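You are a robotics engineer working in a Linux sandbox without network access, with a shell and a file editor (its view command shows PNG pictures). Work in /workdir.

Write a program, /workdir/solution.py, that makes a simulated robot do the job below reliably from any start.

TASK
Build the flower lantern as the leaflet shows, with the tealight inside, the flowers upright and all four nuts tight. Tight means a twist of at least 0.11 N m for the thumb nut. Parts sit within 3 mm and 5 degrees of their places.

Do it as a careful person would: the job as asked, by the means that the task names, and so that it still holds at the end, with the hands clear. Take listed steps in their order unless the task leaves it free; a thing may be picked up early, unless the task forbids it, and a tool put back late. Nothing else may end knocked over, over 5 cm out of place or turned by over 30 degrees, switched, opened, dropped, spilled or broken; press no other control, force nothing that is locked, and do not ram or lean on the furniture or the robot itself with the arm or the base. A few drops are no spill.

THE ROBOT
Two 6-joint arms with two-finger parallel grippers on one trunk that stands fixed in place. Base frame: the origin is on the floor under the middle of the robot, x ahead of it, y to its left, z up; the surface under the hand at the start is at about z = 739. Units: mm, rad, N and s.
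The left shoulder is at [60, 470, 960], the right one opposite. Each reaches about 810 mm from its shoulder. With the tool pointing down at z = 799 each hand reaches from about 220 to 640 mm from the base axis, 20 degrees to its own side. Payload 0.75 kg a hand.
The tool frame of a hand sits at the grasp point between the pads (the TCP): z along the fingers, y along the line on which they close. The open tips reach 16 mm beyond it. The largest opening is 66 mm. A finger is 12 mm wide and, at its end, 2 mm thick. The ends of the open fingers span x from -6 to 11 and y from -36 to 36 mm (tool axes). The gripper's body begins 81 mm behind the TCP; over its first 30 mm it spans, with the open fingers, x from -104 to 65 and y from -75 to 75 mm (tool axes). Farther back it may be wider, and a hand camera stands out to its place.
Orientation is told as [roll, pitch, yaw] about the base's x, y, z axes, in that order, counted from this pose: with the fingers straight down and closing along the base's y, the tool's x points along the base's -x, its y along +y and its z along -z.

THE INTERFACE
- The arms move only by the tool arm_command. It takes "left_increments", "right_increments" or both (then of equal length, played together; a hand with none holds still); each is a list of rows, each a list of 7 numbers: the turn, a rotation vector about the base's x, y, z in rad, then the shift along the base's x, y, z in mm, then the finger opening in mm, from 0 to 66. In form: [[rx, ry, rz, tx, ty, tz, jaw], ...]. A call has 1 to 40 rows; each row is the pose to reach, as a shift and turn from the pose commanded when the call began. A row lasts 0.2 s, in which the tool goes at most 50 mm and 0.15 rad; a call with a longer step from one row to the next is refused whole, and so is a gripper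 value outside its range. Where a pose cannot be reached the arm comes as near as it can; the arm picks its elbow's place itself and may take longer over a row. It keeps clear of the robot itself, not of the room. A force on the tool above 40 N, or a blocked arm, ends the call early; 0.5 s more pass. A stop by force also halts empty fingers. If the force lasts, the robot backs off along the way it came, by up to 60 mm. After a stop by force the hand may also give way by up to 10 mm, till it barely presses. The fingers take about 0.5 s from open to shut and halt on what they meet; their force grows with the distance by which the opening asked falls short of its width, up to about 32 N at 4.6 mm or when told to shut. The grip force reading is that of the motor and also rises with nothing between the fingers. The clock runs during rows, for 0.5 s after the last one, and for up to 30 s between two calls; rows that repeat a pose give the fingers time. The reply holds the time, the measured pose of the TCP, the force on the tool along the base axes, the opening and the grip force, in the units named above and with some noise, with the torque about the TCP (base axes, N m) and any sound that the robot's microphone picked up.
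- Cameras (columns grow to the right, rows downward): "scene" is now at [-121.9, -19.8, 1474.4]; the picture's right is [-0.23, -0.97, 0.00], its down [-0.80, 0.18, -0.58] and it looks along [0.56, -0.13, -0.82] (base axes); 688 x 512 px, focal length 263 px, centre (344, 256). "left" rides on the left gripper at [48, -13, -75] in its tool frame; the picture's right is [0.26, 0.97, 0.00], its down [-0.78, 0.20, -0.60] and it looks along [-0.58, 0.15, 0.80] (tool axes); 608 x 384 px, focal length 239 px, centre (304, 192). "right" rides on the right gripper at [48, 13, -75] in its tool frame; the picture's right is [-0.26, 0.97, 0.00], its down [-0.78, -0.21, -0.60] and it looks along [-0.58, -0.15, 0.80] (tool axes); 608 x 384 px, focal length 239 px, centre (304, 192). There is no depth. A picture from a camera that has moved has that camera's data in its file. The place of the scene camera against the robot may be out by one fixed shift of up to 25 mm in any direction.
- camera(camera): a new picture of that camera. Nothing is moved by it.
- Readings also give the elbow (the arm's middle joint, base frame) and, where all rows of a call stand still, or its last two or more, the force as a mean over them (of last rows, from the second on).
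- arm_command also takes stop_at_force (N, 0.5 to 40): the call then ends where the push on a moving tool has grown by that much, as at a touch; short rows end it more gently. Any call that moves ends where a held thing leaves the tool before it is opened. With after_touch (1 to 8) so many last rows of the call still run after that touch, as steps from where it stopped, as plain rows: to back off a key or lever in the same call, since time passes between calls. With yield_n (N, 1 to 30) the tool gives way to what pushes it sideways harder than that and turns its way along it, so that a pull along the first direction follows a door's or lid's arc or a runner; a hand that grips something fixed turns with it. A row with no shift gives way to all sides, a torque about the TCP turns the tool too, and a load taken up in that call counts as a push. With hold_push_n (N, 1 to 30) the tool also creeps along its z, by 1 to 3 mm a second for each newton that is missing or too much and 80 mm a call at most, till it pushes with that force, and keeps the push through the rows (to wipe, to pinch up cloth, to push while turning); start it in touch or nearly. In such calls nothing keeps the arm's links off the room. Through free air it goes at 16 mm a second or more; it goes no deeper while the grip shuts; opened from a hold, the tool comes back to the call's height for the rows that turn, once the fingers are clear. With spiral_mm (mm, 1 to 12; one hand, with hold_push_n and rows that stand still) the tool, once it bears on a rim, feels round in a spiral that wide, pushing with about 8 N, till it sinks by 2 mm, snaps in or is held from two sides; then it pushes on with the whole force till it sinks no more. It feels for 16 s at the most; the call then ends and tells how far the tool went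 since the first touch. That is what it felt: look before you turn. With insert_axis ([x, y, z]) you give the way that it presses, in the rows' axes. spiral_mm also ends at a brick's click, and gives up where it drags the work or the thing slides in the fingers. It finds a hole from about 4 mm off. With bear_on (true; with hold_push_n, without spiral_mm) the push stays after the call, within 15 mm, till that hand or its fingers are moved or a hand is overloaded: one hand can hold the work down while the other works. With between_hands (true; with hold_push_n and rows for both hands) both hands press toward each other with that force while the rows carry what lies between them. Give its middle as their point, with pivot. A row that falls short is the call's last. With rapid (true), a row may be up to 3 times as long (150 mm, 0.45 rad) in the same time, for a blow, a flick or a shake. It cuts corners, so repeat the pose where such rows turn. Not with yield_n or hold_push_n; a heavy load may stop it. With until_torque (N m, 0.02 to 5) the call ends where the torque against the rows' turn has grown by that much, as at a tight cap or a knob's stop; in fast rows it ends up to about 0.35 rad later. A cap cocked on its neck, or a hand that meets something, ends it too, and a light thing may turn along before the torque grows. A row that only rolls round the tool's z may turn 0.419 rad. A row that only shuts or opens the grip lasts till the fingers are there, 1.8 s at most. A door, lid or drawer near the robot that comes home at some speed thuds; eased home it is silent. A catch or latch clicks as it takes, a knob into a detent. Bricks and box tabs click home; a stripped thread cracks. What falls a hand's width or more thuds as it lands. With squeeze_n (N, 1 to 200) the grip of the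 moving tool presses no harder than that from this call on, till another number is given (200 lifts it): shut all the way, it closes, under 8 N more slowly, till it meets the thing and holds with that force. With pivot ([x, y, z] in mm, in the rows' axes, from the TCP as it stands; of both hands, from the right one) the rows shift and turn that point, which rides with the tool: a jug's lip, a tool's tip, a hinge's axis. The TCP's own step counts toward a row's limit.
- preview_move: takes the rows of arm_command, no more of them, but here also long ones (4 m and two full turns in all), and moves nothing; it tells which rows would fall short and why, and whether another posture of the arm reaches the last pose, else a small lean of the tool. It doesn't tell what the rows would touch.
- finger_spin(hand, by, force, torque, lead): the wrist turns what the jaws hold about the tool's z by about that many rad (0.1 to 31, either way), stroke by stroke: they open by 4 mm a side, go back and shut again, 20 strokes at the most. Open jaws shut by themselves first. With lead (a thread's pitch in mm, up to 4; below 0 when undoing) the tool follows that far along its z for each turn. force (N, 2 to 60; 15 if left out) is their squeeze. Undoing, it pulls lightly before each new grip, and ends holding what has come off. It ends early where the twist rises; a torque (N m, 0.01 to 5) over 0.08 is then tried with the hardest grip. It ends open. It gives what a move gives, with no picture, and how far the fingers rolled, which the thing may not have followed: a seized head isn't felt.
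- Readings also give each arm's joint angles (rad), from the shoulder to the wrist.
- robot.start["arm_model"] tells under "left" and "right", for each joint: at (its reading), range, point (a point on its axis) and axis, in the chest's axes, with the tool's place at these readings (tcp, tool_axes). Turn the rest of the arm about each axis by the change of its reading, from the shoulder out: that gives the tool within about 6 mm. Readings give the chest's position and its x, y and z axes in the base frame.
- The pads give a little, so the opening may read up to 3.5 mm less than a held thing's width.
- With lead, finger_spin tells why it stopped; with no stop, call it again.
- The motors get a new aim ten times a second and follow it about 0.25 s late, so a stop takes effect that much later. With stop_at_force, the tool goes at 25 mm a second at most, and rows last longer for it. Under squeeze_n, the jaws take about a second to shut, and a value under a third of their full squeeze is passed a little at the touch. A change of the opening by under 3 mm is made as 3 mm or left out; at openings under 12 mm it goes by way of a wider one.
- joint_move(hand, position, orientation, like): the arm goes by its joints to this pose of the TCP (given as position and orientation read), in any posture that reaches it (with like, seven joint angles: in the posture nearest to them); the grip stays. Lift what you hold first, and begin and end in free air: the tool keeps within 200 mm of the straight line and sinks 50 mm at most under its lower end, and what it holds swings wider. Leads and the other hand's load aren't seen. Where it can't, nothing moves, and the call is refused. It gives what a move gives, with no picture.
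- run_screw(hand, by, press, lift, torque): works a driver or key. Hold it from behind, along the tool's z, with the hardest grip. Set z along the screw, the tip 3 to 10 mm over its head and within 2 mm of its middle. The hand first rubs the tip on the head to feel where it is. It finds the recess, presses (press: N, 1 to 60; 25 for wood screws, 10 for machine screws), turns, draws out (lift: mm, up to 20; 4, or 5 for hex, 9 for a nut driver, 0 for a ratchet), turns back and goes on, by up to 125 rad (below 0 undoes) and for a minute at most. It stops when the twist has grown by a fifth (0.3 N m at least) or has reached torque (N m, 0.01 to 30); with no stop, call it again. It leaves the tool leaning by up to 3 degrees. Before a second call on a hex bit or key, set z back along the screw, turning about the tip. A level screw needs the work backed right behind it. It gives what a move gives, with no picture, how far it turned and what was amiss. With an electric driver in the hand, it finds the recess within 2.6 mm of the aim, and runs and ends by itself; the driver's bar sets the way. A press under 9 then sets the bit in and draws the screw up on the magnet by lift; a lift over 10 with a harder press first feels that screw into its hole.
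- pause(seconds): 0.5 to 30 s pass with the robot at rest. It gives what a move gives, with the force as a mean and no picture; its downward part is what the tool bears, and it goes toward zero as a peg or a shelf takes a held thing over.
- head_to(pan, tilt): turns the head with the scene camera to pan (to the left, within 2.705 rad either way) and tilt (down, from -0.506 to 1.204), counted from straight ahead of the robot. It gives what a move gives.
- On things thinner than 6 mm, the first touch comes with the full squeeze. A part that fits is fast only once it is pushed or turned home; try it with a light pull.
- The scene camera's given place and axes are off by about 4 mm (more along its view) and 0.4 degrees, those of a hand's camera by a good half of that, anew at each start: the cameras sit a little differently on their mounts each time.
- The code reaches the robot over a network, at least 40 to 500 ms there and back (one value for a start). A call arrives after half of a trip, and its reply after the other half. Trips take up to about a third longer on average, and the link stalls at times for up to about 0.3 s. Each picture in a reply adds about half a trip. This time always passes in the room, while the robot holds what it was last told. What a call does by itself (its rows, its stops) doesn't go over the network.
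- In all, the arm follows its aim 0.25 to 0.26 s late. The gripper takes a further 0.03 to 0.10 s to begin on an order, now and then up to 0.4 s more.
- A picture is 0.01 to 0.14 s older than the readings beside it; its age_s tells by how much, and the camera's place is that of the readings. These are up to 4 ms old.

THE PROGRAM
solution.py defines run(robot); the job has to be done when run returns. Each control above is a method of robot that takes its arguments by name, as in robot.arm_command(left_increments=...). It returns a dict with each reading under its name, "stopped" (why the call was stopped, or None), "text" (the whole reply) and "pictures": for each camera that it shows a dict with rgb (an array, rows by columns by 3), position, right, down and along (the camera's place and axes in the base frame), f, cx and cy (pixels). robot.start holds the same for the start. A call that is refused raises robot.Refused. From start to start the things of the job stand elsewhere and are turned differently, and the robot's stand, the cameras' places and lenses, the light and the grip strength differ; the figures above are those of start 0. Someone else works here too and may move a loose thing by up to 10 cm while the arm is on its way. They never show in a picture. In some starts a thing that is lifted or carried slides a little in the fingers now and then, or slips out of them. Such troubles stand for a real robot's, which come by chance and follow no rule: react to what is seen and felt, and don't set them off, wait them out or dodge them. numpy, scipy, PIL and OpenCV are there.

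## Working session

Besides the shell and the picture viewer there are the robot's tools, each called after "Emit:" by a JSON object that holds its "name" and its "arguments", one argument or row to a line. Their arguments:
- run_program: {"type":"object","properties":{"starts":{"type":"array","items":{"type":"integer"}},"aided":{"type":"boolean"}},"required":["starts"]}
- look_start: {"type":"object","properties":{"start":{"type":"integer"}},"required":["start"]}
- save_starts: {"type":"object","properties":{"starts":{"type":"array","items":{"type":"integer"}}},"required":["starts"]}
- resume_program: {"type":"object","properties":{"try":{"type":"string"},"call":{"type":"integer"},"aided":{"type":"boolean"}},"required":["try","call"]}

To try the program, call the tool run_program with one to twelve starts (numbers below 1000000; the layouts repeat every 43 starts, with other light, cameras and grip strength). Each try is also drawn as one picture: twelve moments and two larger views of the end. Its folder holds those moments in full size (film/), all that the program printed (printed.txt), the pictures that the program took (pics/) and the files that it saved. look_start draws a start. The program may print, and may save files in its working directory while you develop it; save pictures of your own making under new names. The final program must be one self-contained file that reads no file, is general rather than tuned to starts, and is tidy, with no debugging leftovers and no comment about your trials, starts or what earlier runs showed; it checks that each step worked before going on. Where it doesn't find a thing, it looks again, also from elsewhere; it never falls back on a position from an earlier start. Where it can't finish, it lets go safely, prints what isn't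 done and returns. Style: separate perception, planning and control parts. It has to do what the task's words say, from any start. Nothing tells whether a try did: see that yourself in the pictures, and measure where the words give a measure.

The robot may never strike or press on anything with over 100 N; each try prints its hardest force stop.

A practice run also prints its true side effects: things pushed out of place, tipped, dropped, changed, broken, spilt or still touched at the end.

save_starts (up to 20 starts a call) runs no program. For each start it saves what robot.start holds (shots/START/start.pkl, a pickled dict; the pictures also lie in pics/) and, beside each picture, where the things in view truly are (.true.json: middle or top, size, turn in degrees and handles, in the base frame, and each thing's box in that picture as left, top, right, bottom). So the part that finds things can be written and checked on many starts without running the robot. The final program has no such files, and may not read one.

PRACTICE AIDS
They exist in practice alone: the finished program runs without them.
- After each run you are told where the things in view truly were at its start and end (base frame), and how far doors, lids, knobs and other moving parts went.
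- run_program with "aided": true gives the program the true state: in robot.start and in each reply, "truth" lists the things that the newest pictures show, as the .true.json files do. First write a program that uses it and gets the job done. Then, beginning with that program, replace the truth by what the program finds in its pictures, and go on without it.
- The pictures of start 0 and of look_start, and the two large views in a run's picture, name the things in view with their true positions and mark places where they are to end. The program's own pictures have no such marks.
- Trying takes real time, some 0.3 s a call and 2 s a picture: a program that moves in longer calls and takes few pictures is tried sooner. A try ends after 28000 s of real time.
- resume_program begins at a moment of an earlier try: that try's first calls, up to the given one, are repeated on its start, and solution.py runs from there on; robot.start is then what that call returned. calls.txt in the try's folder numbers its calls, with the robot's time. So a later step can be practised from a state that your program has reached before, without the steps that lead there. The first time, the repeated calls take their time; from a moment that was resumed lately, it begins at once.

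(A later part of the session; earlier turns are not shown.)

```bash
cd /workdir; cat dev/p7_arm.py dev/p9_task.py
```

```text
# ======================================================================================
# Control: one arm
# ======================================================================================

class Arm:
    """Moves a tool to true poses, making up for the sag and the friction of the arm's joints."""

    # A joint rests at its command plus its sag, give or take its friction; both grow with the weight's lever.
    SAG = np.array([0, 15.5, 7.4, 45, 22, 0]) / 1000
    FRICTION = np.array([2.6, 6.2, 6.1, 1.4, 2.9, 3.7]) / 1000
    LOAD_FRICTION = np.array([0, 8.6, 0.8, 3, 3.8, 0]) / 1000

    def __init__(self, robot, side):
        self.robot, self.side = robot, side
        mount = inverse(self.read_pose(robot.start)) @ camera_pose(robot.start["pictures"][side])
        self.kinematics = Kinematics((60, 470 * SIDES[side], 960), mount)
        self.bias = np.zeros(6)    # what the commands need besides, learnt on the way
        self.balance = np.ones(3)  # the camera's white balance
        self.jaw = FULL_OPENING
        self.read(robot.start)
        self.order = self.read_pose(robot.start)  # the commanded pose

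    def read_pose(self, reply):
        return pose(reply[self.side + "_position"], tool_axes(*reply[self.side + "_orientation"]))

    def read(self, reply):
        self.joints = self.kinematics.solve(self.read_pose(reply))
        self.angles = list(reply[self.side + "_joint angles"])
        self.opening = reply[self.side + "_grip_width"]
        self.force = np.array(reply[self.side + "_ft_force"])
        self.twist = -self.read_pose(reply)[:3, 2] @ reply[self.side + "_torque"]

    @property
    def tool(self):
        return self.kinematics.true_tool(self.joints)

    @property
    def command(self):
        return self.kinematics.solve(self.order)

    def look(self):
        view = View(self.robot.camera(camera=self.side)["pictures"][self.side], self.side, self.kinematics, self.opening)
        view.balance = self.balance
        return view

    def band(self, q):
        """The middle and the half width of the commands under which the joints rest at q."""
        levers = self.kinematics.weight_arms(q + self.kinematics.errors[:6])
        return q - self.SAG * levers + self.bias, self.FRICTION + self.LOAD_FRICTION * abs(levers)

    def strain(self):
        """Where each command stands in its band: beyond -1 and 1 the joint pushes against something."""
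        middle, half = self.band(self.joints)
        return (self.command - middle) / half

    def take_charge(self):
        """Commands the arm to stay where it is, so that the commanded pose is known exactly."""
        self.order = self.kinematics.forward(self.band(self.joints)[0])
        position, orientation = self.order[:3, 3], Rotation.from_matrix(self.order[:3, :3] @ POINTING_DOWN).as_euler("xyz")
        try:
            self.read(self.robot.joint_move(hand=self.side, position=position.tolist(), orientation=orientation.tolist(), like=self.angles))
        except self.robot.Refused as refusal:
            print(f"The {self.side} arm keeps its command: {refusal}")

    def postures(self, poses):
        postures = [self.kinematics.reading_for(T) for T in poses]
        if any(q is None for q in postures):
            raise Trouble(f"a pose is out of the {self.side} arm's reach")
        return postures

    def commands(self, postures, speed):
        """Commanded joint angles, row by row, that lead the joints through the postures."""
        stations, strain = [self.taut(postures[0] - self.joints)], self.strain().clip(-1, 1)
        for before, q in zip([self.joints, *postures], postures):
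            strain = np.where(abs(q - before) > 4e-4, np.sign(q - before), strain)
            middle, half = self.band(q)
            stations.append(middle + strain * half)
        fine = np.vstack([stations[0], *(np.linspace(a, b, 2 + int(abs(b - a).max() / 0.05))[1:]
                                         for a, b in zip(stations, stations[1:]))])
        tools = [self.kinematics.forward(q) for q in fine]
        steps = np.array([difference(b, a) for a, b in zip(tools, tools[1:])])
        cost = np.maximum(np.linalg.norm(steps[:, :3], axis=1) / (0.2 * speed), np.linalg.norm(steps[:, 3:], axis=1) / 0.135)
        reached = np.r_[0, np.cumsum(cost + 1e-9)]
        marks = np.linspace(0, reached[-1], int(reached[-1]) + 2)
        if len(marks) > 2:
            marks = np.insert(marks, -1, 0.25 * marks[-2] + 0.75 * marks[-1])
        rows = np.array([np.interp(marks[1:], reached, column) for column in fine.T]).T
        return np.vstack([self.ramp(stations[0]), rows]) if abs(stations[0] - self.command).max() > 0.003 else rows

    def taut(self, step):
        """The command at which no joint has moved yet, but all are about to make their step."""
        middle, half = self.band(self.joints)
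        slack = (abs(step) > 4e-4) & (np.sign(step) * self.strain() < 0.8)
        return np.where(slack, middle + 0.8 * np.sign(step) * half, self.command)

    def ramp(self, command):
        """Commanded joint angles, row by row, that lead straight to a command."""
        return np.linspace(self.command, command, 2 + int(abs(command - self.command).max() / 0.04))[1:]

    def play(self, poses, **options):
        """Commands the poses, one a row, in one call; tells why it was stopped, if it was."""
        steps = [difference(T, self.order) for T in poses]
        for before, step in zip(steps, steps[1:]):
            if before[3:] @ step[3:] < -1:  # past half a turn
                step[3:] -= 2 * np.pi * unit(step[3:])
        rows = [[*map(float, step[3:]), *map(float, step[:3]), float(self.jaw)] for step in steps]
        reply = self.robot.arm_command(**{self.side + "_increments": rows}, **options)
        self.read(reply)
        self.order = poses[-1]
        stopped = "out of reach" if "out of reach" in reply["text"] else reply["stopped"]
        if stopped:
            self.take_charge()
        return stopped

    def send(self, commands, bearing=False):
        """Plays commanded joint angles; bearing tells that the tool may press on something at their end."""
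        before, passed = self.joints, np.vstack([self.command, commands])
        for first in range(0, len(commands), 38):
            stopped = self.play([self.kinematics.forward(q) for q in commands[first:first + 38]])
            if stopped:
                raise Trouble(f"the {self.side} arm was stopped: {stopped}")
        if not bearing:
            went, last, strain = self.joints - before, passed[-1] - passed[max(len(passed) - 3, 0)], self.strain()
            expected = np.where((abs(went) > 0.004) & (went * last > 0), np.sign(went), strain.clip(-1, 1))
            self.bias += 0.3 * ((strain - expected) * self.band(self.joints)[1]).clip(-0.01, 0.01)

    def relax(self):
        """Takes back what the commands lie beyond the thing that the tool bears on."""
        middle, half = self.band(self.joints)
        self.play([self.kinematics.forward(q) for q in self.ramp(middle + 0.5 * half * self.strain().clip(-1, 1))])

    def roll(self, angle, pace=0.4, sink=0.0, **options):
        """Turns the wrist alone, by pace a row, while the command sinks by sink."""
        shares = np.linspace(0, 1, 2 + int(abs(angle) / pace))[1:]
        return self.play([raised(self.order @ pose(axes=rot_z(share * angle)), -share * sink) for share in shares], **options)

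    def set_jaw(self, opening, **options):
        self.jaw = float(np.clip(opening, 0, FULL_OPENING))
        self.roll(0, **options)

    def follow(self, poses, speed=200, bearing=False):
        self.send(self.commands(self.postures(poses), speed), bearing)

    def line(self, T, speed=100, bearing=False):
        self.follow(between(self.tool, T), speed, bearing)

    def miss(self, T, point):
        """By what shift of the point (given in the tool's frame) and what turn the tool misses T."""
        return difference(T @ pose(point), self.tool @ pose(point))

    def settle(self, T, point=(0, 0, 0), across=0.5, along=1.5, angle=0.012, tries=4, bearing=False):
        """Nudges the joints until the point lies within across (level) and along (in height) of its place."""
        allowed = np.array([across, across, along, angle, angle, angle])
        for k in range(tries):
            miss = self.miss(T, point)
            if np.hypot(*miss[:2]) < across and (abs(miss) < allowed).all() or (miss[2] < -1 and self.force[2] > 9):
                break
            self.nudge(miss * (1 if k < 2 else 0.6), point, allowed, bearing)

    def nudge(self, miss, point, allowed, bearing):
        """One small step, preferring joints that need not turn back."""
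        q = self.joints + self.kinematics.deviation(self.joints)
        slopes = self.kinematics.jacobian(q, apply(self.kinematics.forward(q), point)) / allowed[:, None]
        half, strain, best = self.band(self.joints)[1], self.strain().clip(-1, 1), (np.inf, None)
        for used in np.array(list(itertools.product((True, False), repeat=6))[:-1]):
            step, part = np.zeros(6), slopes[:, used]
            step[used] = np.linalg.solve(part.T @ part + np.eye(used.sum()) / 0.1 ** 2, part.T @ (miss / allowed))
            scatter = (0.2 * half.clip(max=0.006) + 0.12 * half * abs(np.sign(step) - strain)) * used * np.linalg.norm(slopes, axis=0)
            best = min(best, (((slopes @ step - miss / allowed) ** 2).sum() + scatter @ scatter, step), key=lambda pair: pair[0])
        step = best[1]
        change = step + half * np.where(step != 0, np.sign(step) - strain, 0)
        self.send(self.ramp(self.command + change), bearing)


# ======================================================================================
# The job
# ======================================================================================

MOST_STEPS, MOST_TROUBLES, MOST_TROUBLES_IN_A_ROW, MOST_DRAGS_IN_A_ROW = 90, 12, 4, 5


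class Builder:
    """Does, step by step, what the state of the bench calls for."""

    def __init__(self, robot):
        arms = {side: Arm(robot, side) for side in SIDES}
        self.bench = Bench()
        self.planner = Planner(self.bench, {side: arm.kinematics for side, arm in arms.items()})
        self.hands = {side: Hand(arm, self.planner) for side, arm in arms.items()}
        self.surveys = self.drags = 0  # the drags since a part was last built in
        self.early_views = []  # kept until the arms are calibrated
        self.calibrated = self.started = False

    def hand(self, side):
        """The hand of that side, with the other one out of its way."""
        for hand in self.hands.values():
            if hand.side != side:
                hand.park()
        return self.hands[side]

    def calibrate(self, views):
        """Finds the cameras' colour casts, the arms' errors and the board, by which the frame is levelled."""
        for side, hand in self.hands.items():
            own = [view for view in views if view.side == side]
            hand.arm.balance = white_balance(own)
            for view in own:
                view.balance = hand.arm.balance
        calibrate(views, [view.free for view in views])
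        board = find_board(views)
        self.bench.board = levelled(board)
        for hand in self.hands.values():
            hand.arm.kinematics.stand = self.bench.board @ inverse(board)
        for view in views:
            view.locate()
        self.calibrated = True

    def look_round(self):
        """Surveys the bench with both hands, and again from elsewhere while a part is missing."""
        for hand in self.hands.values():
            hand.withdraw()
        views = []
        for _ in range(2):
            views += [view for side in SIDES for view in self.hand(side).survey(self.surveys)]
            self.surveys += 1
            if not self.calibrated:
                self.early_views += views
                self.calibrate(self.early_views)
                self.early_views = []
            take_stock(views, self.bench, [hand.part for hand in self.hands.values() if hand.part], not self.started)
            if not any(self.bench.missing(shape) for shape in SEATS):
                break

    def shift(self, sites, parts, users=None):
        """Shifts one of the parts, or else a neighbour that keeps the hands from it; tells whether it could."""
        plans = [sites.shifting(part, users) for part in parts]
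        if all(plan[0] == np.inf for plan in plans):
            plans += [sites.shifting(other, keep_clear=[part]) for part in parts for other in self.planner.hindering(part)]
        cost, part, side, grip, place = min(plans, key=lambda plan: plan[0])
        if cost == np.inf:
            return False
        log("SHIFT", part.shape.name, txt(part.pose), "->", txt(place), side, "%.0f" % np.degrees(grip.tilt), "%.1f" % cost)
        hand = self.hand(side)
        hand.take(part, grip)
        if hand.placing([place]) is not None:
            hand.put([place])
        return True

    def set_down(self, hand):
        """Stands what a hand holds on a free place, a pane in a rack."""
        part, bench = hand.part, self.bench
        if part.shape is PANE:
            places = [rack.pose for rack in bench.racks if all(np.linalg.norm(pane.middle - rack.middle) > 50 for pane in bench.loose(PANE))]
        else:
            holds = [(0, hand.side, held, hand.grip.width) for held in hand.ways_held()]
            places = [self.planner.setting_down(part, holds, [(hand.side, grip) for grip in BUILDING_GRIPS[part.shape][::2]])[2]]
        if not places or places[0] is None:
            raise Trouble(f"no place was found for the {part.shape.name}")
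        self.hand(hand.side).put(places)

    def go_on_with(self, hand):
        """Builds in, or else sets down, what a hand holds after some trouble."""
        shape = hand.part.shape
        if shape is self.bench.due() and hand.grip in BUILDING_GRIPS[shape] and (shape is PANE or not hand.part.retried):
            hand.part.retried = True
            for seat in self.bench.open_seats(shape):
                if hand.seating(seat) is not None:
                    return self.hand(hand.side).build(seat)
        self.set_down(hand)

    def retighten(self, nut):
        grip, obstacles = BUILDING_GRIPS[NUT][0], self.planner.obstacles(nut)
        cost, side = min((self.planner.building(side, NUT, nut.seat, grip.held, grip.width, obstacles)[0], side) for side in SIDES)
        if cost == np.inf:
            raise Trouble("a nut on its rod is out of reach")
        self.hand(side).return_to(nut)
        self.hands[side].screw_down(nut)

    def move_lantern(self, sites):
        """Clears the lantern's route of one part or, if it is clear, drags the lantern."""
        blockers = sites.blockers()
        if blockers:
            sizes = sorted({part.shape.radius for part in blockers}, reverse=True)
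            if not any(self.shift(sites, [part for part in blockers if part.shape.radius == size]) for size in sizes):
                raise Trouble(f"the {blockers[0].shape.name} can't be cleared out of the lantern's way")
            return
        if self.drags >= MOST_DRAGS_IN_A_ROW:
            raise Trouble(f"no place for the lantern lets the hands build in the {self.bench.due().name}")
        self.drags += 1
        side, grip, route = self.planner.dragging(sites.shifts[sites.next_route])
        log("DRAG", txt(self.bench.base.pose), route[-1], len(route), "of", len(sites.next_route), side, grip.point, "%.0f" % np.degrees(grip.tilt))
        self.hand(side).drag(grip, route)

    def step(self):
        bench, planner, shape = self.bench, self.planner, self.bench.due()
        for hand in self.hands.values():
            if hand.part is not None:
                return self.go_on_with(hand)
        for nut in bench.built(NUT):
            if not nut.tight:
                return self.retighten(nut)
        if shape is None:
            return
        if not bench.loose(shape):
            raise Trouble(f"no {shape.name} was found")
        self.started = True
        sites = Sites(planner)
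        if sites.hopeless():
            raise Trouble(f"the {shape.name}'s seat is out of the hands' reach")
        if len(sites.next_route) > 1:
            return self.move_lantern(sites)
        options = planner.building_options(shape)
        for seat, ways in options.items():
            plan = planner.direct(bench.loose(shape), ways)
            if plan is not None:
                part, side, grip = plan
                log("BUILD", shape.name, txt(part.pose), "seat", seat, side, "%.0f" % np.degrees(grip.tilt))
                self.hand(side).take(part, grip)
                self.drags = 0
                return self.hands[side].build(seat) if self.hands[side].grip is grip else None
        users = [way[1:] for way in next(iter(options.values()))[:6]]
        if users and shape is not PANE and self.shift(sites, bench.loose(shape), users):
            return
        sites = Sites(planner, stay=False)
        if len(sites.next_route) == 1:
            raise Trouble(f"no way was found to build in the {shape.name}")
        self.move_lantern(sites)

    def undone(self):
        left = [f"{len(self.bench.open_seats(shape))} x {shape.name} not built in" for shape in SEATS if self.bench.open_seats(shape)]
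        return left + ["a nut not tight" for nut in self.bench.built(NUT) if not nut.tight]

    def work(self, setbacks):
        """Builds until all is done or there has been too much trouble, that is, one of the setbacks."""
        troubles, in_a_row, unsure = 0, 0, True
        for hand in self.hands.values():
            hand.arm.take_charge()
        for _ in range(MOST_STEPS):
            if not self.undone() or troubles >= MOST_TROUBLES or in_a_row >= MOST_TROUBLES_IN_A_ROW:
                break
            try:
                if unsure:
                    self.look_round()
                self.step()
                in_a_row, unsure = 0, False
            except setbacks as trouble:
                print(f"Trouble: {trouble}.")
                log_trouble()
                troubles, in_a_row, unsure = troubles + 1, in_a_row + 1, True

    def finish(self, setbacks):
        """Sets down whatever is still held and takes the hands away."""
        for hand in self.hands.values():
            try:
                hand.withdraw()
                if hand.part is not None:
                    self.set_down(hand)
                    hand.park()
            except setbacks as trouble:
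                print(f"Trouble: {trouble}.")


def run(robot):
    builder, setbacks = Builder(robot), (Trouble, robot.Refused)
    builder.work(setbacks)
    builder.finish(setbacks)
    print("Not done: " + ", ".join(builder.undone()) + "." if builder.undone() else "The lantern is built.")
```

```bash
cd /workdir; cat dev/p2_shapes.py dev/p5_world.py; cat dev/hooks.py
```

```text
# ======================================================================================
# The shapes of the kit's parts and of the gripper
# ======================================================================================

COLOURS = ("brown", "rosy", "reddish", "gold", "white", "tan", "flame", "any")


def convex(corners):
    """The planes of the convex body round the corners; inside, plane @ (x, y, z, 1) < 0."""
    return np.unique(ConvexHull(corners).equations.round(6), axis=0)


def box(xs, ys, zs):
    return np.array(list(itertools.product(xs, ys, zs)), float)


def ring_directions(count):
    angles = np.arange(count) * 2 * np.pi / count
    return np.c_[np.cos(angles), np.sin(angles), np.zeros(count)]


def outside_by(planes, points):
    return (points @ planes[:, :3].T + planes[:, 3]).max(-1)


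def line(a, b, spacing):
    count = max(1, round(np.linalg.norm(np.subtract(b, a)) / spacing))
    return np.add(a, (np.arange(count)[:, None] + 0.5) / count * np.subtract(b, a))


class Shape:
    """A rigid thing made of blocks and drums; its origin is the middle of its underside."""

    def __init__(self, name, colour, spacing, turns):
        self.name, self.colour, self.spacing = name, colour, spacing
        self.turns = turns          # how many turns about z leave it the same; 0 for a round thing
        self.solids, self.drums = [], []
        self.edges = np.zeros((0, 13))  # point, direction, the normals of the two faces, colour
        self.skin = np.zeros((0, 3))

    def add_edge(self, points, direction, face, other_face, colour=None):
        columns = np.broadcast_arrays(points, direction, face, other_face)
        index = np.full((len(points), 1), COLOURS.index(colour or self.colour))
        self.edges = np.vstack([self.edges, np.hstack([*columns, index])])

    def block(self, size, foot=(0, 0, 0), colour=None):
        half, axes = np.array(size) / 2, np.eye(3)
        middle = foot + UP * half
        self.solids.append(convex(middle + half * box(*[(-1, 1)] * 3)))
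        for i, s, t in itertools.product(range(3), (-1, 1), (-1, 1)):
            along, face, other = axes[i], s * axes[i - 1], t * axes[i - 2]
            ends = [middle + half * (face + other + end * along) for end in (-1, 1)]
            self.add_edge(line(*ends, self.spacing), along, face, other, colour)
        ticks = [np.linspace(-h, h, int(h / 2.5) + 2) for h in half]
        points = box(*ticks)
        self.skin = np.vstack([self.skin, middle + points[(abs(points) == half).any(1)]])
        return self

    def circle(self, radius, middle, face, outward=1, colour=None):
        out = ring_directions(max(12, round(2 * np.pi * radius / min(self.spacing, 2.0))))
        self.add_edge(middle + radius * out, np.cross(UP, out), face, outward * out if outward else face, colour)
        return self

    def drum(self, radius, height, foot=(0, 0, 0), colour=None, rims=True, solid=True):
        foot, out = np.array(foot, float), ring_directions(16)
        ends = foot, foot + UP * height
        if solid:
            self.solids.append(convex(np.vstack([end + radius * out for end in ends])))
        if rims:
            self.circle(radius, ends[0], -UP, colour=colour).circle(radius, ends[1], UP, colour=colour)
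        self.drums.append((line(*ends, self.spacing), radius, COLOURS.index(colour or self.colour)))
        out = ring_directions(int(radius * 1.3) + 3)
        levels = np.linspace(*ends, int(height / 4) + 2)
        self.skin = np.vstack([self.skin, (levels[:, None] + radius * out).reshape(-1, 3)])
        return self

    def square(self, side, middle):
        for out in ring_directions(4):
            along = np.cross(UP, out)
            ends = [middle + side / 2 * (out + end * along) for end in (-1, 1)]
            self.add_edge(line(*ends, self.spacing), along, UP, UP)
        return self

    def finish(self):
        """Leaves out the edges at which its pieces join."""
        points, across = self.edges[:, :3], 0.2 * (self.edges[:, 6:9] - self.edges[:, 9:12])
        joined = np.zeros(len(points), bool)
        for planes, sign in itertools.product(self.solids, (-1, 1)):
            joined |= outside_by(planes, points + sign * across) < -0.01
        self.edges = self.edges[~joined]
        low, high = self.skin.min(0), self.skin.max(0)
        self.height, self.middle = high[2], (low + high) / 2
        self.radius = np.linalg.norm(self.skin[:, :2], axis=1).max()
        self.bound = np.linalg.norm(self.skin - self.middle, axis=1).max()
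        return self

    def outline(self, eye):
        """The edges that face the eye: points, directions, outward directions (zero within
        the outline) and colours."""
        e = self.edges
        facing = [((eye - e[:, :3]) * e[:, k:k + 3]).sum(1) > 0 for k in (6, 9)]
        outward = (e[:, 6:9] + e[:, 9:12]) * (facing[0] != facing[1])[:, None]
        rows = [np.hstack([e[:, :6], outward, e[:, 12:]])[facing[0] | facing[1]]]
        for middles, radius, colour in self.drums:
            toward = (eye - middles[0]) * [1, 1, 0]
            if np.linalg.norm(toward) > 1.5 * radius:
                for sign in (-1, 1):
                    out = rot_z(sign * np.arccos(radius / np.linalg.norm(toward))) @ unit(toward)
                    rows.append(np.hstack([middles + radius * out, np.tile([*UP, *out, colour], (len(middles), 1))]))
        rows = np.vstack(rows)
        return rows[:, :3], rows[:, 3:6], rows[:, 6:9], rows[:, 9].astype(int)

    def hides(self, points, eye):
        """Which points the shape hides from the eye, both in its own frame."""
        hidden = np.zeros(len(points), bool)
        ways = eye - points
        nearest = np.clip(((self.middle - points) * ways).sum(1) / (ways ** 2).sum(1), 0, 1)
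        near = np.linalg.norm(points + nearest[:, None] * ways - self.middle, axis=1) < self.bound
        if near.any():
            for planes in self.solids:
                rate = ways[near] @ planes[:, :3].T + 1e-9
                meets = -(points[near] @ planes[:, :3].T + planes[:, 3] + 0.3) / rate
                enters = np.where(rate < 0, meets, 0).max(1, initial=0)
                hidden[near] |= enters < np.where(rate > 0, meets, 1).min(1, initial=1)
        return hidden


ROD_PLACES = 40.0 * np.array([[1, 1, 0], [-1, 1, 0], [-1, -1, 0], [1, -1, 0]])
BASE_SIDE, BASE_TOP, POCKET_FLOOR, RING_TOP = 120.0, 20.0, 14.0, 28.0
ROD_WIDTH, ROD_TOP = 4.8, 119.0
POST_WIDTH, POST_HEIGHT = 18.0, 92.0
PANE_WIDTH, PANE_THICKNESS, PANE_HEIGHT = 68.0, 4.0, 85.0
ROOF_SIDE, ROOF_PLATE, KNOB_RADIUS = 112.0, 5.0, 15.0
NUT_RADIUS, NUT_HEIGHT, NUT_BORE, NUT_COUNTERSINK = 10.0, 11.5, 2.75, 3.5
TEALIGHT_RADIUS, TEALIGHT_HEIGHT = 19.0, 19.5
BOARD_SIZE = np.array([300.0, 640.0, 11.0])


def base_shape():
    shape = Shape("base", "brown", 3.0, 4).block((BASE_SIDE, BASE_SIDE, BASE_TOP))
    shape.drum(22.4, RING_TOP - BASE_TOP, UP * BASE_TOP, "gold", rims=False, solid=False)
    shape.circle(22.5, UP * (RING_TOP - 1), UP, 1, "gold").circle(19.9, UP * (RING_TOP - 1), UP, -1, "gold")
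    for place in ROD_PLACES:
        shape.square(20.5, place + UP * BASE_TOP)
        shape.drum(ROD_WIDTH / 2, ROD_TOP - 12 - BASE_TOP, place + UP * BASE_TOP, "any", rims=False)
        shape.drum(ROD_WIDTH / 2, 12, place + UP * (ROD_TOP - 12), "any")
    return shape.finish()


def post_shape():
    shape = Shape("post", "brown", 2.0, 4).block((11, 11, POST_HEIGHT))
    for place in ROD_PLACES:
        shape.block((6.5, 6.5, POST_HEIGHT), np.sign(place) * (POST_WIDTH - 6.6) / 2)
    return shape.circle(3.0, UP * POST_HEIGHT, UP, 0, "any").circle(3.0, 0 * UP, -UP, 0, "any").finish()


def roof_shape():
    shape = Shape("roof", "brown", 3.0, 4).block((ROOF_SIDE, ROOF_SIDE, ROOF_PLATE))
    for place in ROD_PLACES:
        shape.circle(3.6, place + UP * ROOF_PLATE, UP, 0, "any")
    shape.drum(KNOB_RADIUS, 24, UP * 9, rims=False).circle(18, UP * ROOF_PLATE, UP, 0)
    return shape.drum(18, 1, UP * 34).drum(8, 7, UP * 35, rims=False).finish()


def nut_shape():
    shape = Shape("nut", "gold", 1.5, 0).drum(NUT_RADIUS, NUT_HEIGHT - 1.2, 0.6 * UP)
    for level, face in ((0, -UP), (NUT_HEIGHT, UP)):
        shape.circle(NUT_BORE, UP * level, face, 0, "any").circle(NUT_RADIUS - 0.6, UP * level, face, 0)
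    return shape.finish()


def tealight_shape():
    shape = Shape("tealight", "white", 2.0, 0).drum(TEALIGHT_RADIUS, TEALIGHT_HEIGHT)
    return shape.drum(3.5, 12, UP * (TEALIGHT_HEIGHT + 3), "flame", rims=False).finish()


BASE, POST, ROOF, NUT, TEALIGHT = base_shape(), post_shape(), roof_shape(), nut_shape(), tealight_shape()
PANE = Shape("pane", "reddish", 1.0, 2).block((PANE_WIDTH, PANE_THICKNESS, PANE_HEIGHT), colour="rosy").finish()
BOARD = Shape("board", "tan", 8.0, 2).block(BOARD_SIZE).finish()


@functools.lru_cache
def symmetries(shape, upright=False):
    """The poses at which a shape looks as it does at the origin."""
    count = shape.turns or 24
    turns = [standing(0, 0, 0, k * 2 * np.pi / count) for k in range(count)]
    if shape is POST and not upright:
        turns += [pose(UP * shape.height, rot_x(np.pi)) @ turn for turn in turns]
    return np.array(turns)


# Cuts through a finger: z, the two ends in x, and its inner and outer face from the pad's plane.
FINGER_CUTS = ((16, -1, 6, 0, 2), (0, -8, 11, 1, 11), (-20, -16, 17, 2, 19), (-48, -29, 27, 5, 24), (-75, -22, 22, 5, 24))
FINGERTIP = 16.0
FULL_OPENING = 66.0


def finger_corners(opening, sign):
    return np.vstack([box((x0, x1), sign * (opening / 2 + np.array([inner, outer])), (z,))
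                      for z, x0, x1, inner, outer in FINGER_CUTS])


# ======================================================================================
# What is known of the bench
# ======================================================================================

TABLE = 739.0
RACK = Shape("rack", "tan", 4.0, 2).block((52, 18, 13)).finish()
POST_TOP = POCKET_FLOOR + POST_HEIGHT

# Where the parts belong, in the base's frame, in the leaflet's order.
SEATS = {
    TEALIGHT: [pose(UP * BASE_TOP)],
    POST: [pose(place + UP * POCKET_FLOOR) for place in ROD_PLACES],
    PANE: [standing(0, 0, BASE_TOP, k * np.pi / 2) @ pose((0, 40, 0)) for k in range(4)],
    ROOF: [pose(UP * POST_TOP)],
    NUT: [pose(place + UP * (POST_TOP + ROOF_PLATE)) for place in ROD_PLACES],
}
# How far above its seat a part first meets what guides it there.
ENTRY = {TEALIGHT: RING_TOP - BASE_TOP, POST: ROD_TOP - POCKET_FLOOR, PANE: POST_TOP - BASE_TOP,
         ROOF: ROD_TOP - POST_TOP, NUT: ROD_TOP - POST_TOP - ROOF_PLATE}


def steps_from(shape):
    return list(SEATS)[list(SEATS).index(shape):]


class Part:
    """A thing at its pose; seat is its number among SEATS once it is built in."""

    def __init__(self, shape, T):
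        self.shape, self.pose, self.seat = shape, T, None
        self.tight = self.retried = False

    @property
    def middle(self):
        return apply(self.pose, self.shape.middle)

    @property
    def skin(self):
        return apply(self.pose, self.shape.skin)


class Bench:
    """The board, the parts and the panes' racks."""

    def __init__(self):
        self.board = pose((450, 0, TABLE + BOARD_SIZE[2]))  # the middle of its top, until it is found
        self.base = Part(BASE, self.board)
        self.parts, self.racks = [self.base], []

    @property
    def level(self):
        return self.board[2, 3]

    def loose(self, shape=None):
        return [part for part in self.parts if shape in (None, part.shape) and part.seat is None]

    def built(self, shape=None):
        return [part for part in self.parts if shape in (None, part.shape) and part.seat is not None]

    def lantern(self):
        return [self.base, *self.built()]

    def open_seats(self, shape):
        return [k for k in range(len(SEATS[shape])) if k not in [part.seat for part in self.built(shape)]]

    def missing(self, shape):
        return len(SEATS[shape]) - sum(part.shape is shape for part in self.parts)

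    def due(self):
        """The shape that is to be built in next, or None."""
        return next((shape for shape in SEATS if self.open_seats(shape)), None)

    def riders(self):
        """The parts that are built in, with their poses in the base's frame."""
        return [Part(part.shape, inverse(self.base.pose) @ part.pose) for part in self.built()]

    def seat_pose(self, shape, seat):
        return self.base.pose @ SEATS[shape][seat]

    def others(self, *parts):
        return [part for part in self.parts + self.racks if part not in parts]

    def move_base(self, T):
        change, self.base.pose = T @ inverse(self.base.pose), T
        for part in self.built():
            part.pose = change @ part.pose

    def beyond_edge(self, points):
        """How far points lie outside the board's outline."""
        return (abs(apply(inverse(self.board), points)[..., :2]) - BOARD_SIZE[:2] / 2).max(-1)

    def outward(self, point):
        """The direction in which the board's nearest edge faces."""
        local = apply(inverse(self.board), point)[:2]
        axis = np.argmax(abs(local) - BOARD_SIZE[:2] / 2)
        return self.board[:3, axis] * np.sign(local[axis])

    def height_over_ground(self, points):
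        """The distance of points from the board or the table."""
        over = points[..., 2] - self.level
        return np.minimum(np.maximum(over, self.beyond_edge(points)), over + BOARD_SIZE[2])

    def ceiling(self):
        """The height above which all is clear."""
        return max([self.level + ROD_TOP] + [part.pose[2, 3] + part.shape.height for part in self.built()]) + 18


# ---- development hooks
import os, pickle, time, traceback, io
np.set_printoptions(precision=2, suppress=True, linewidth=200)
NAMES = {'lantern base': BASE, 'battery tealight': TEALIGHT, 'lantern roof': ROOF, 'grooved post': POST, 'flower pane': PANE, 'thumb nut': NUT}
SPY = None
class Spy:
    def __init__(s, r):
        s.r = r; s.start = r.start; s.Refused = r.Refused; s.truth = []; s.seen = {}; s.n = CALL0; s.t = 0; s.pics = 0; s.note(r.start); s.calls = []
    def note(s, rep):
        T = rep.get('truth')
        s.t = rep.get('t', s.t)
        if T: s.truth = T if isinstance(T, list) else sum(T.values(), []); s.watch()
    def watch(s):
        B = [t for t in s.truth if t['name'] == 'lantern base' and 'centre' in t]
        if not B: return
        b = B[0]; near = [t for t in s.truth if t['name'] in NAMES and 'centre' in t and t is not b and np.hypot(t['centre'][0] - b['centre'][0], t['centre'][1] - b['centre'][1]) < 64 and t['centre'][2] < 880]
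        for t in [b] + near:
            if t['name'] == 'thumb nut': continue
            a = np.degrees(np.arctan2(t['centre'][1] - b['centre'][1], t['centre'][0] - b['centre'][0]))
            key = t['name'][-4:] + ('@%d' % (round(a / 45) * 45) if NAMES[t['name']] in (POST, PANE) else '')
            usual = {'base': 809, 'ight': 786, 'post': 810, 'pane': 813, 'roof': 877}[key[:4]]
            now = (t['centre'][2] - usual, t['tilt'])
            was = s.seen.get(key, (0, 0))
            if abs(now[0] - was[0]) >= 2 or abs(now[1] - was[1]) >= 2:
                s.seen[key] = now
                with open('watch.txt', 'a') as f: print(s.n, round(s.t), key, *now, file=f)
    def __getattr__(s, n):
        f = getattr(s.r, n)
        def g(**k):
            s.n += 1
            rep = f(**k); s.note(rep)
            if n != 'camera':
                s.calls.append((s.n, n, k, {a: b for a, b in rep.items() if a not in ('pictures', 'truth')}))
                if rep.get('stopped'): log('      STOP', rep['stopped'])
            return rep
        return g
def log(*a):
    with open('log.txt', 'a') as f: print('%4d %4.0f' % (SPY.n, SPY.t), *a, file=f)
def txt(T): return "(%.1f %.1f %.1f yaw %.1f tilt %.1f)" % (*T[:3, 3], np.degrees(yaw_of(T)), np.degrees(tilt_of(T)))
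def mm(d): return (d * [1, 1, 1, 1e3, 1e3, 1e3]).round(1)
def truth_note(): return ''
def log_trouble(): log('TROUBLE', traceback.format_exc().strip().split('\n')[-1], [l.split(', in ')[-1] for l in traceback.format_exc().split('\n') if ', in ' in l])
def debug(view, shape, T, others, held, riders=(), support=0):
    size = 300
    px = group_edges([Part(shape, np.eye(4)), *riders], T, view, others, held)[0]
    W = view.tool @ T if held else T
    if len(px): c = (px.min(0) + px.max(0)) / 2; r = (px.max(0) - px.min(0)).max() / 2 + 14
    else: c = view.project(W[:3, 3])[0]; r = 80
    s = size / 2 / r; M = np.array([[s, 0, size / 2 - c[0] * s], [0, s, size / 2 - c[1] * s]])
    im = cv2.warpAffine(view.rgb[..., ::-1].copy(), M, (size, size), flags=cv2.INTER_CUBIC); im = ((im / 255.) ** 0.7 * 255).astype(np.uint8)
    for p in px: cv2.circle(im, tuple(int(round(a * 16)) for a in (p - c) * s + size / 2), 11, (0, 255, 0), -1, cv2.LINE_AA, 4)
    cv2.putText(im, '%d %s%s %.2f' % (SPY.n, shape.name, ' held' * held, support), (4, 16), 0, 0.55, (0, 255, 255), 2)
    os.makedirs('dbg', exist_ok=True); cv2.imwrite('dbg/%04d_%s.jpg' % (SPY.n, shape.name), im)
    mine = [t for t in SPY.truth if NAMES.get(t['name']) is shape and 'centre' in t]
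    if mine:
        m = apply(W, shape.middle); t = min(mine, key=lambda t: np.linalg.norm(m - t['centre']))
        log('        true', t['centre'], t['yaw'], t['tilt'], 'mine-true', (m - t['centre']).round(1))
SHAPES = {s.name: s for s in (BASE, POST, ROOF, NUT, TEALIGHT, PANE, RACK, BOARD)}
def plain(B):
    parts = B.bench.parts
    P = lambda p: dict(vars(p), shape=p.shape.name)
    return dict(board=B.bench.board, parts=[P(p) for p in parts], racks=[P(p) for p in B.bench.racks],
                top={k: v for k, v in vars(B).items() if isinstance(v, (int, bool, float))},
                arms={k: dict(mount=h.arm.kinematics.mount, errors=h.arm.kinematics.errors, stand=h.arm.kinematics.stand, bias=h.arm.bias, jaw=h.arm.jaw, balance=h.arm.balance, order=h.arm.order,
                              part=None if h.part is None else parts.index(h.part), held=h.held, grip=None if h.part is None else GRIPS[h.part.shape].index(h.grip)) for k, h in B.hands.items()})
def restore(B, S):
    def P(d):
        p = Part(SHAPES[d['shape']], d['pose']); vars(p).update(d, shape=p.shape); return p
    B.bench.board = S['board']; B.bench.parts = [P(d) for d in S['parts']]; B.bench.base = B.bench.parts[0]; B.bench.racks = [P(d) for d in S['racks']]
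    vars(B).update(S['top'])
    for k, h in B.hands.items():
        a = S['arms'][k]; K = h.arm.kinematics; K.mount, K.errors, K.stand = a['mount'], a['errors'], a['stand']
        h.arm.bias, h.arm.jaw, h.arm.balance, h.arm.order = a['bias'], a['jaw'], a['balance'], a['order']
        if a['part'] is not None: h.part = B.bench.parts[a['part']]; h.held = a['held']; h.grip = GRIPS[h.part.shape][a['grip']]
_step, _run, _init, _look_round, _take_charge = Builder.step, run, Builder.__init__, Builder.look_round, Arm.take_charge
STATE = {}
def step(self):
    os.makedirs('state', exist_ok=True); pickle.dump(plain(self), open('state/%04d.pkl' % SPY.n, 'wb'))
    pickle.dump(SPY.calls, open('calls.pkl', 'wb'))
    if STOP(self): raise SystemExit
    _step(self)
def init(self, robot):
    _init(self, robot)
    if RESUME: restore(self, pickle.load(open(RESUME, 'rb')))
def look_round(self):
    if RESUME and not STATE: STATE[0] = 1; return
    _look_round(self)
Builder.step, Builder.__init__, Builder.look_round = step, init, look_round
def run(robot):
    global SPY
    SPY = Spy(robot); t = time.time(); c = time.process_time()
    if RESUME:
        Arm.take_charge = lambda s: _take_charge(s) if STATE else None
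        r = dict(robot.start)
        if 'left_position' not in r: r = dict(SPY.pause(seconds=0.5))
        pic = dict(position=[0, 0, 0], right=[1, 0, 0], down=[0, 1, 0], along=[0, 0, 1])
        r['pictures'] = dict(left=pic, right=pic); SPY.start = r
    try: _run(SPY)
    except SystemExit: print('stopped')
    except Exception: print(traceback.format_exc()[-1500:])
    pickle.dump(SPY.calls, open('calls.pkl', 'wb'))
    print('calls %d sim %.0f real %.0f cpu %.0f' % (SPY.n, SPY.t, time.time() - t, time.process_time() - c))
```

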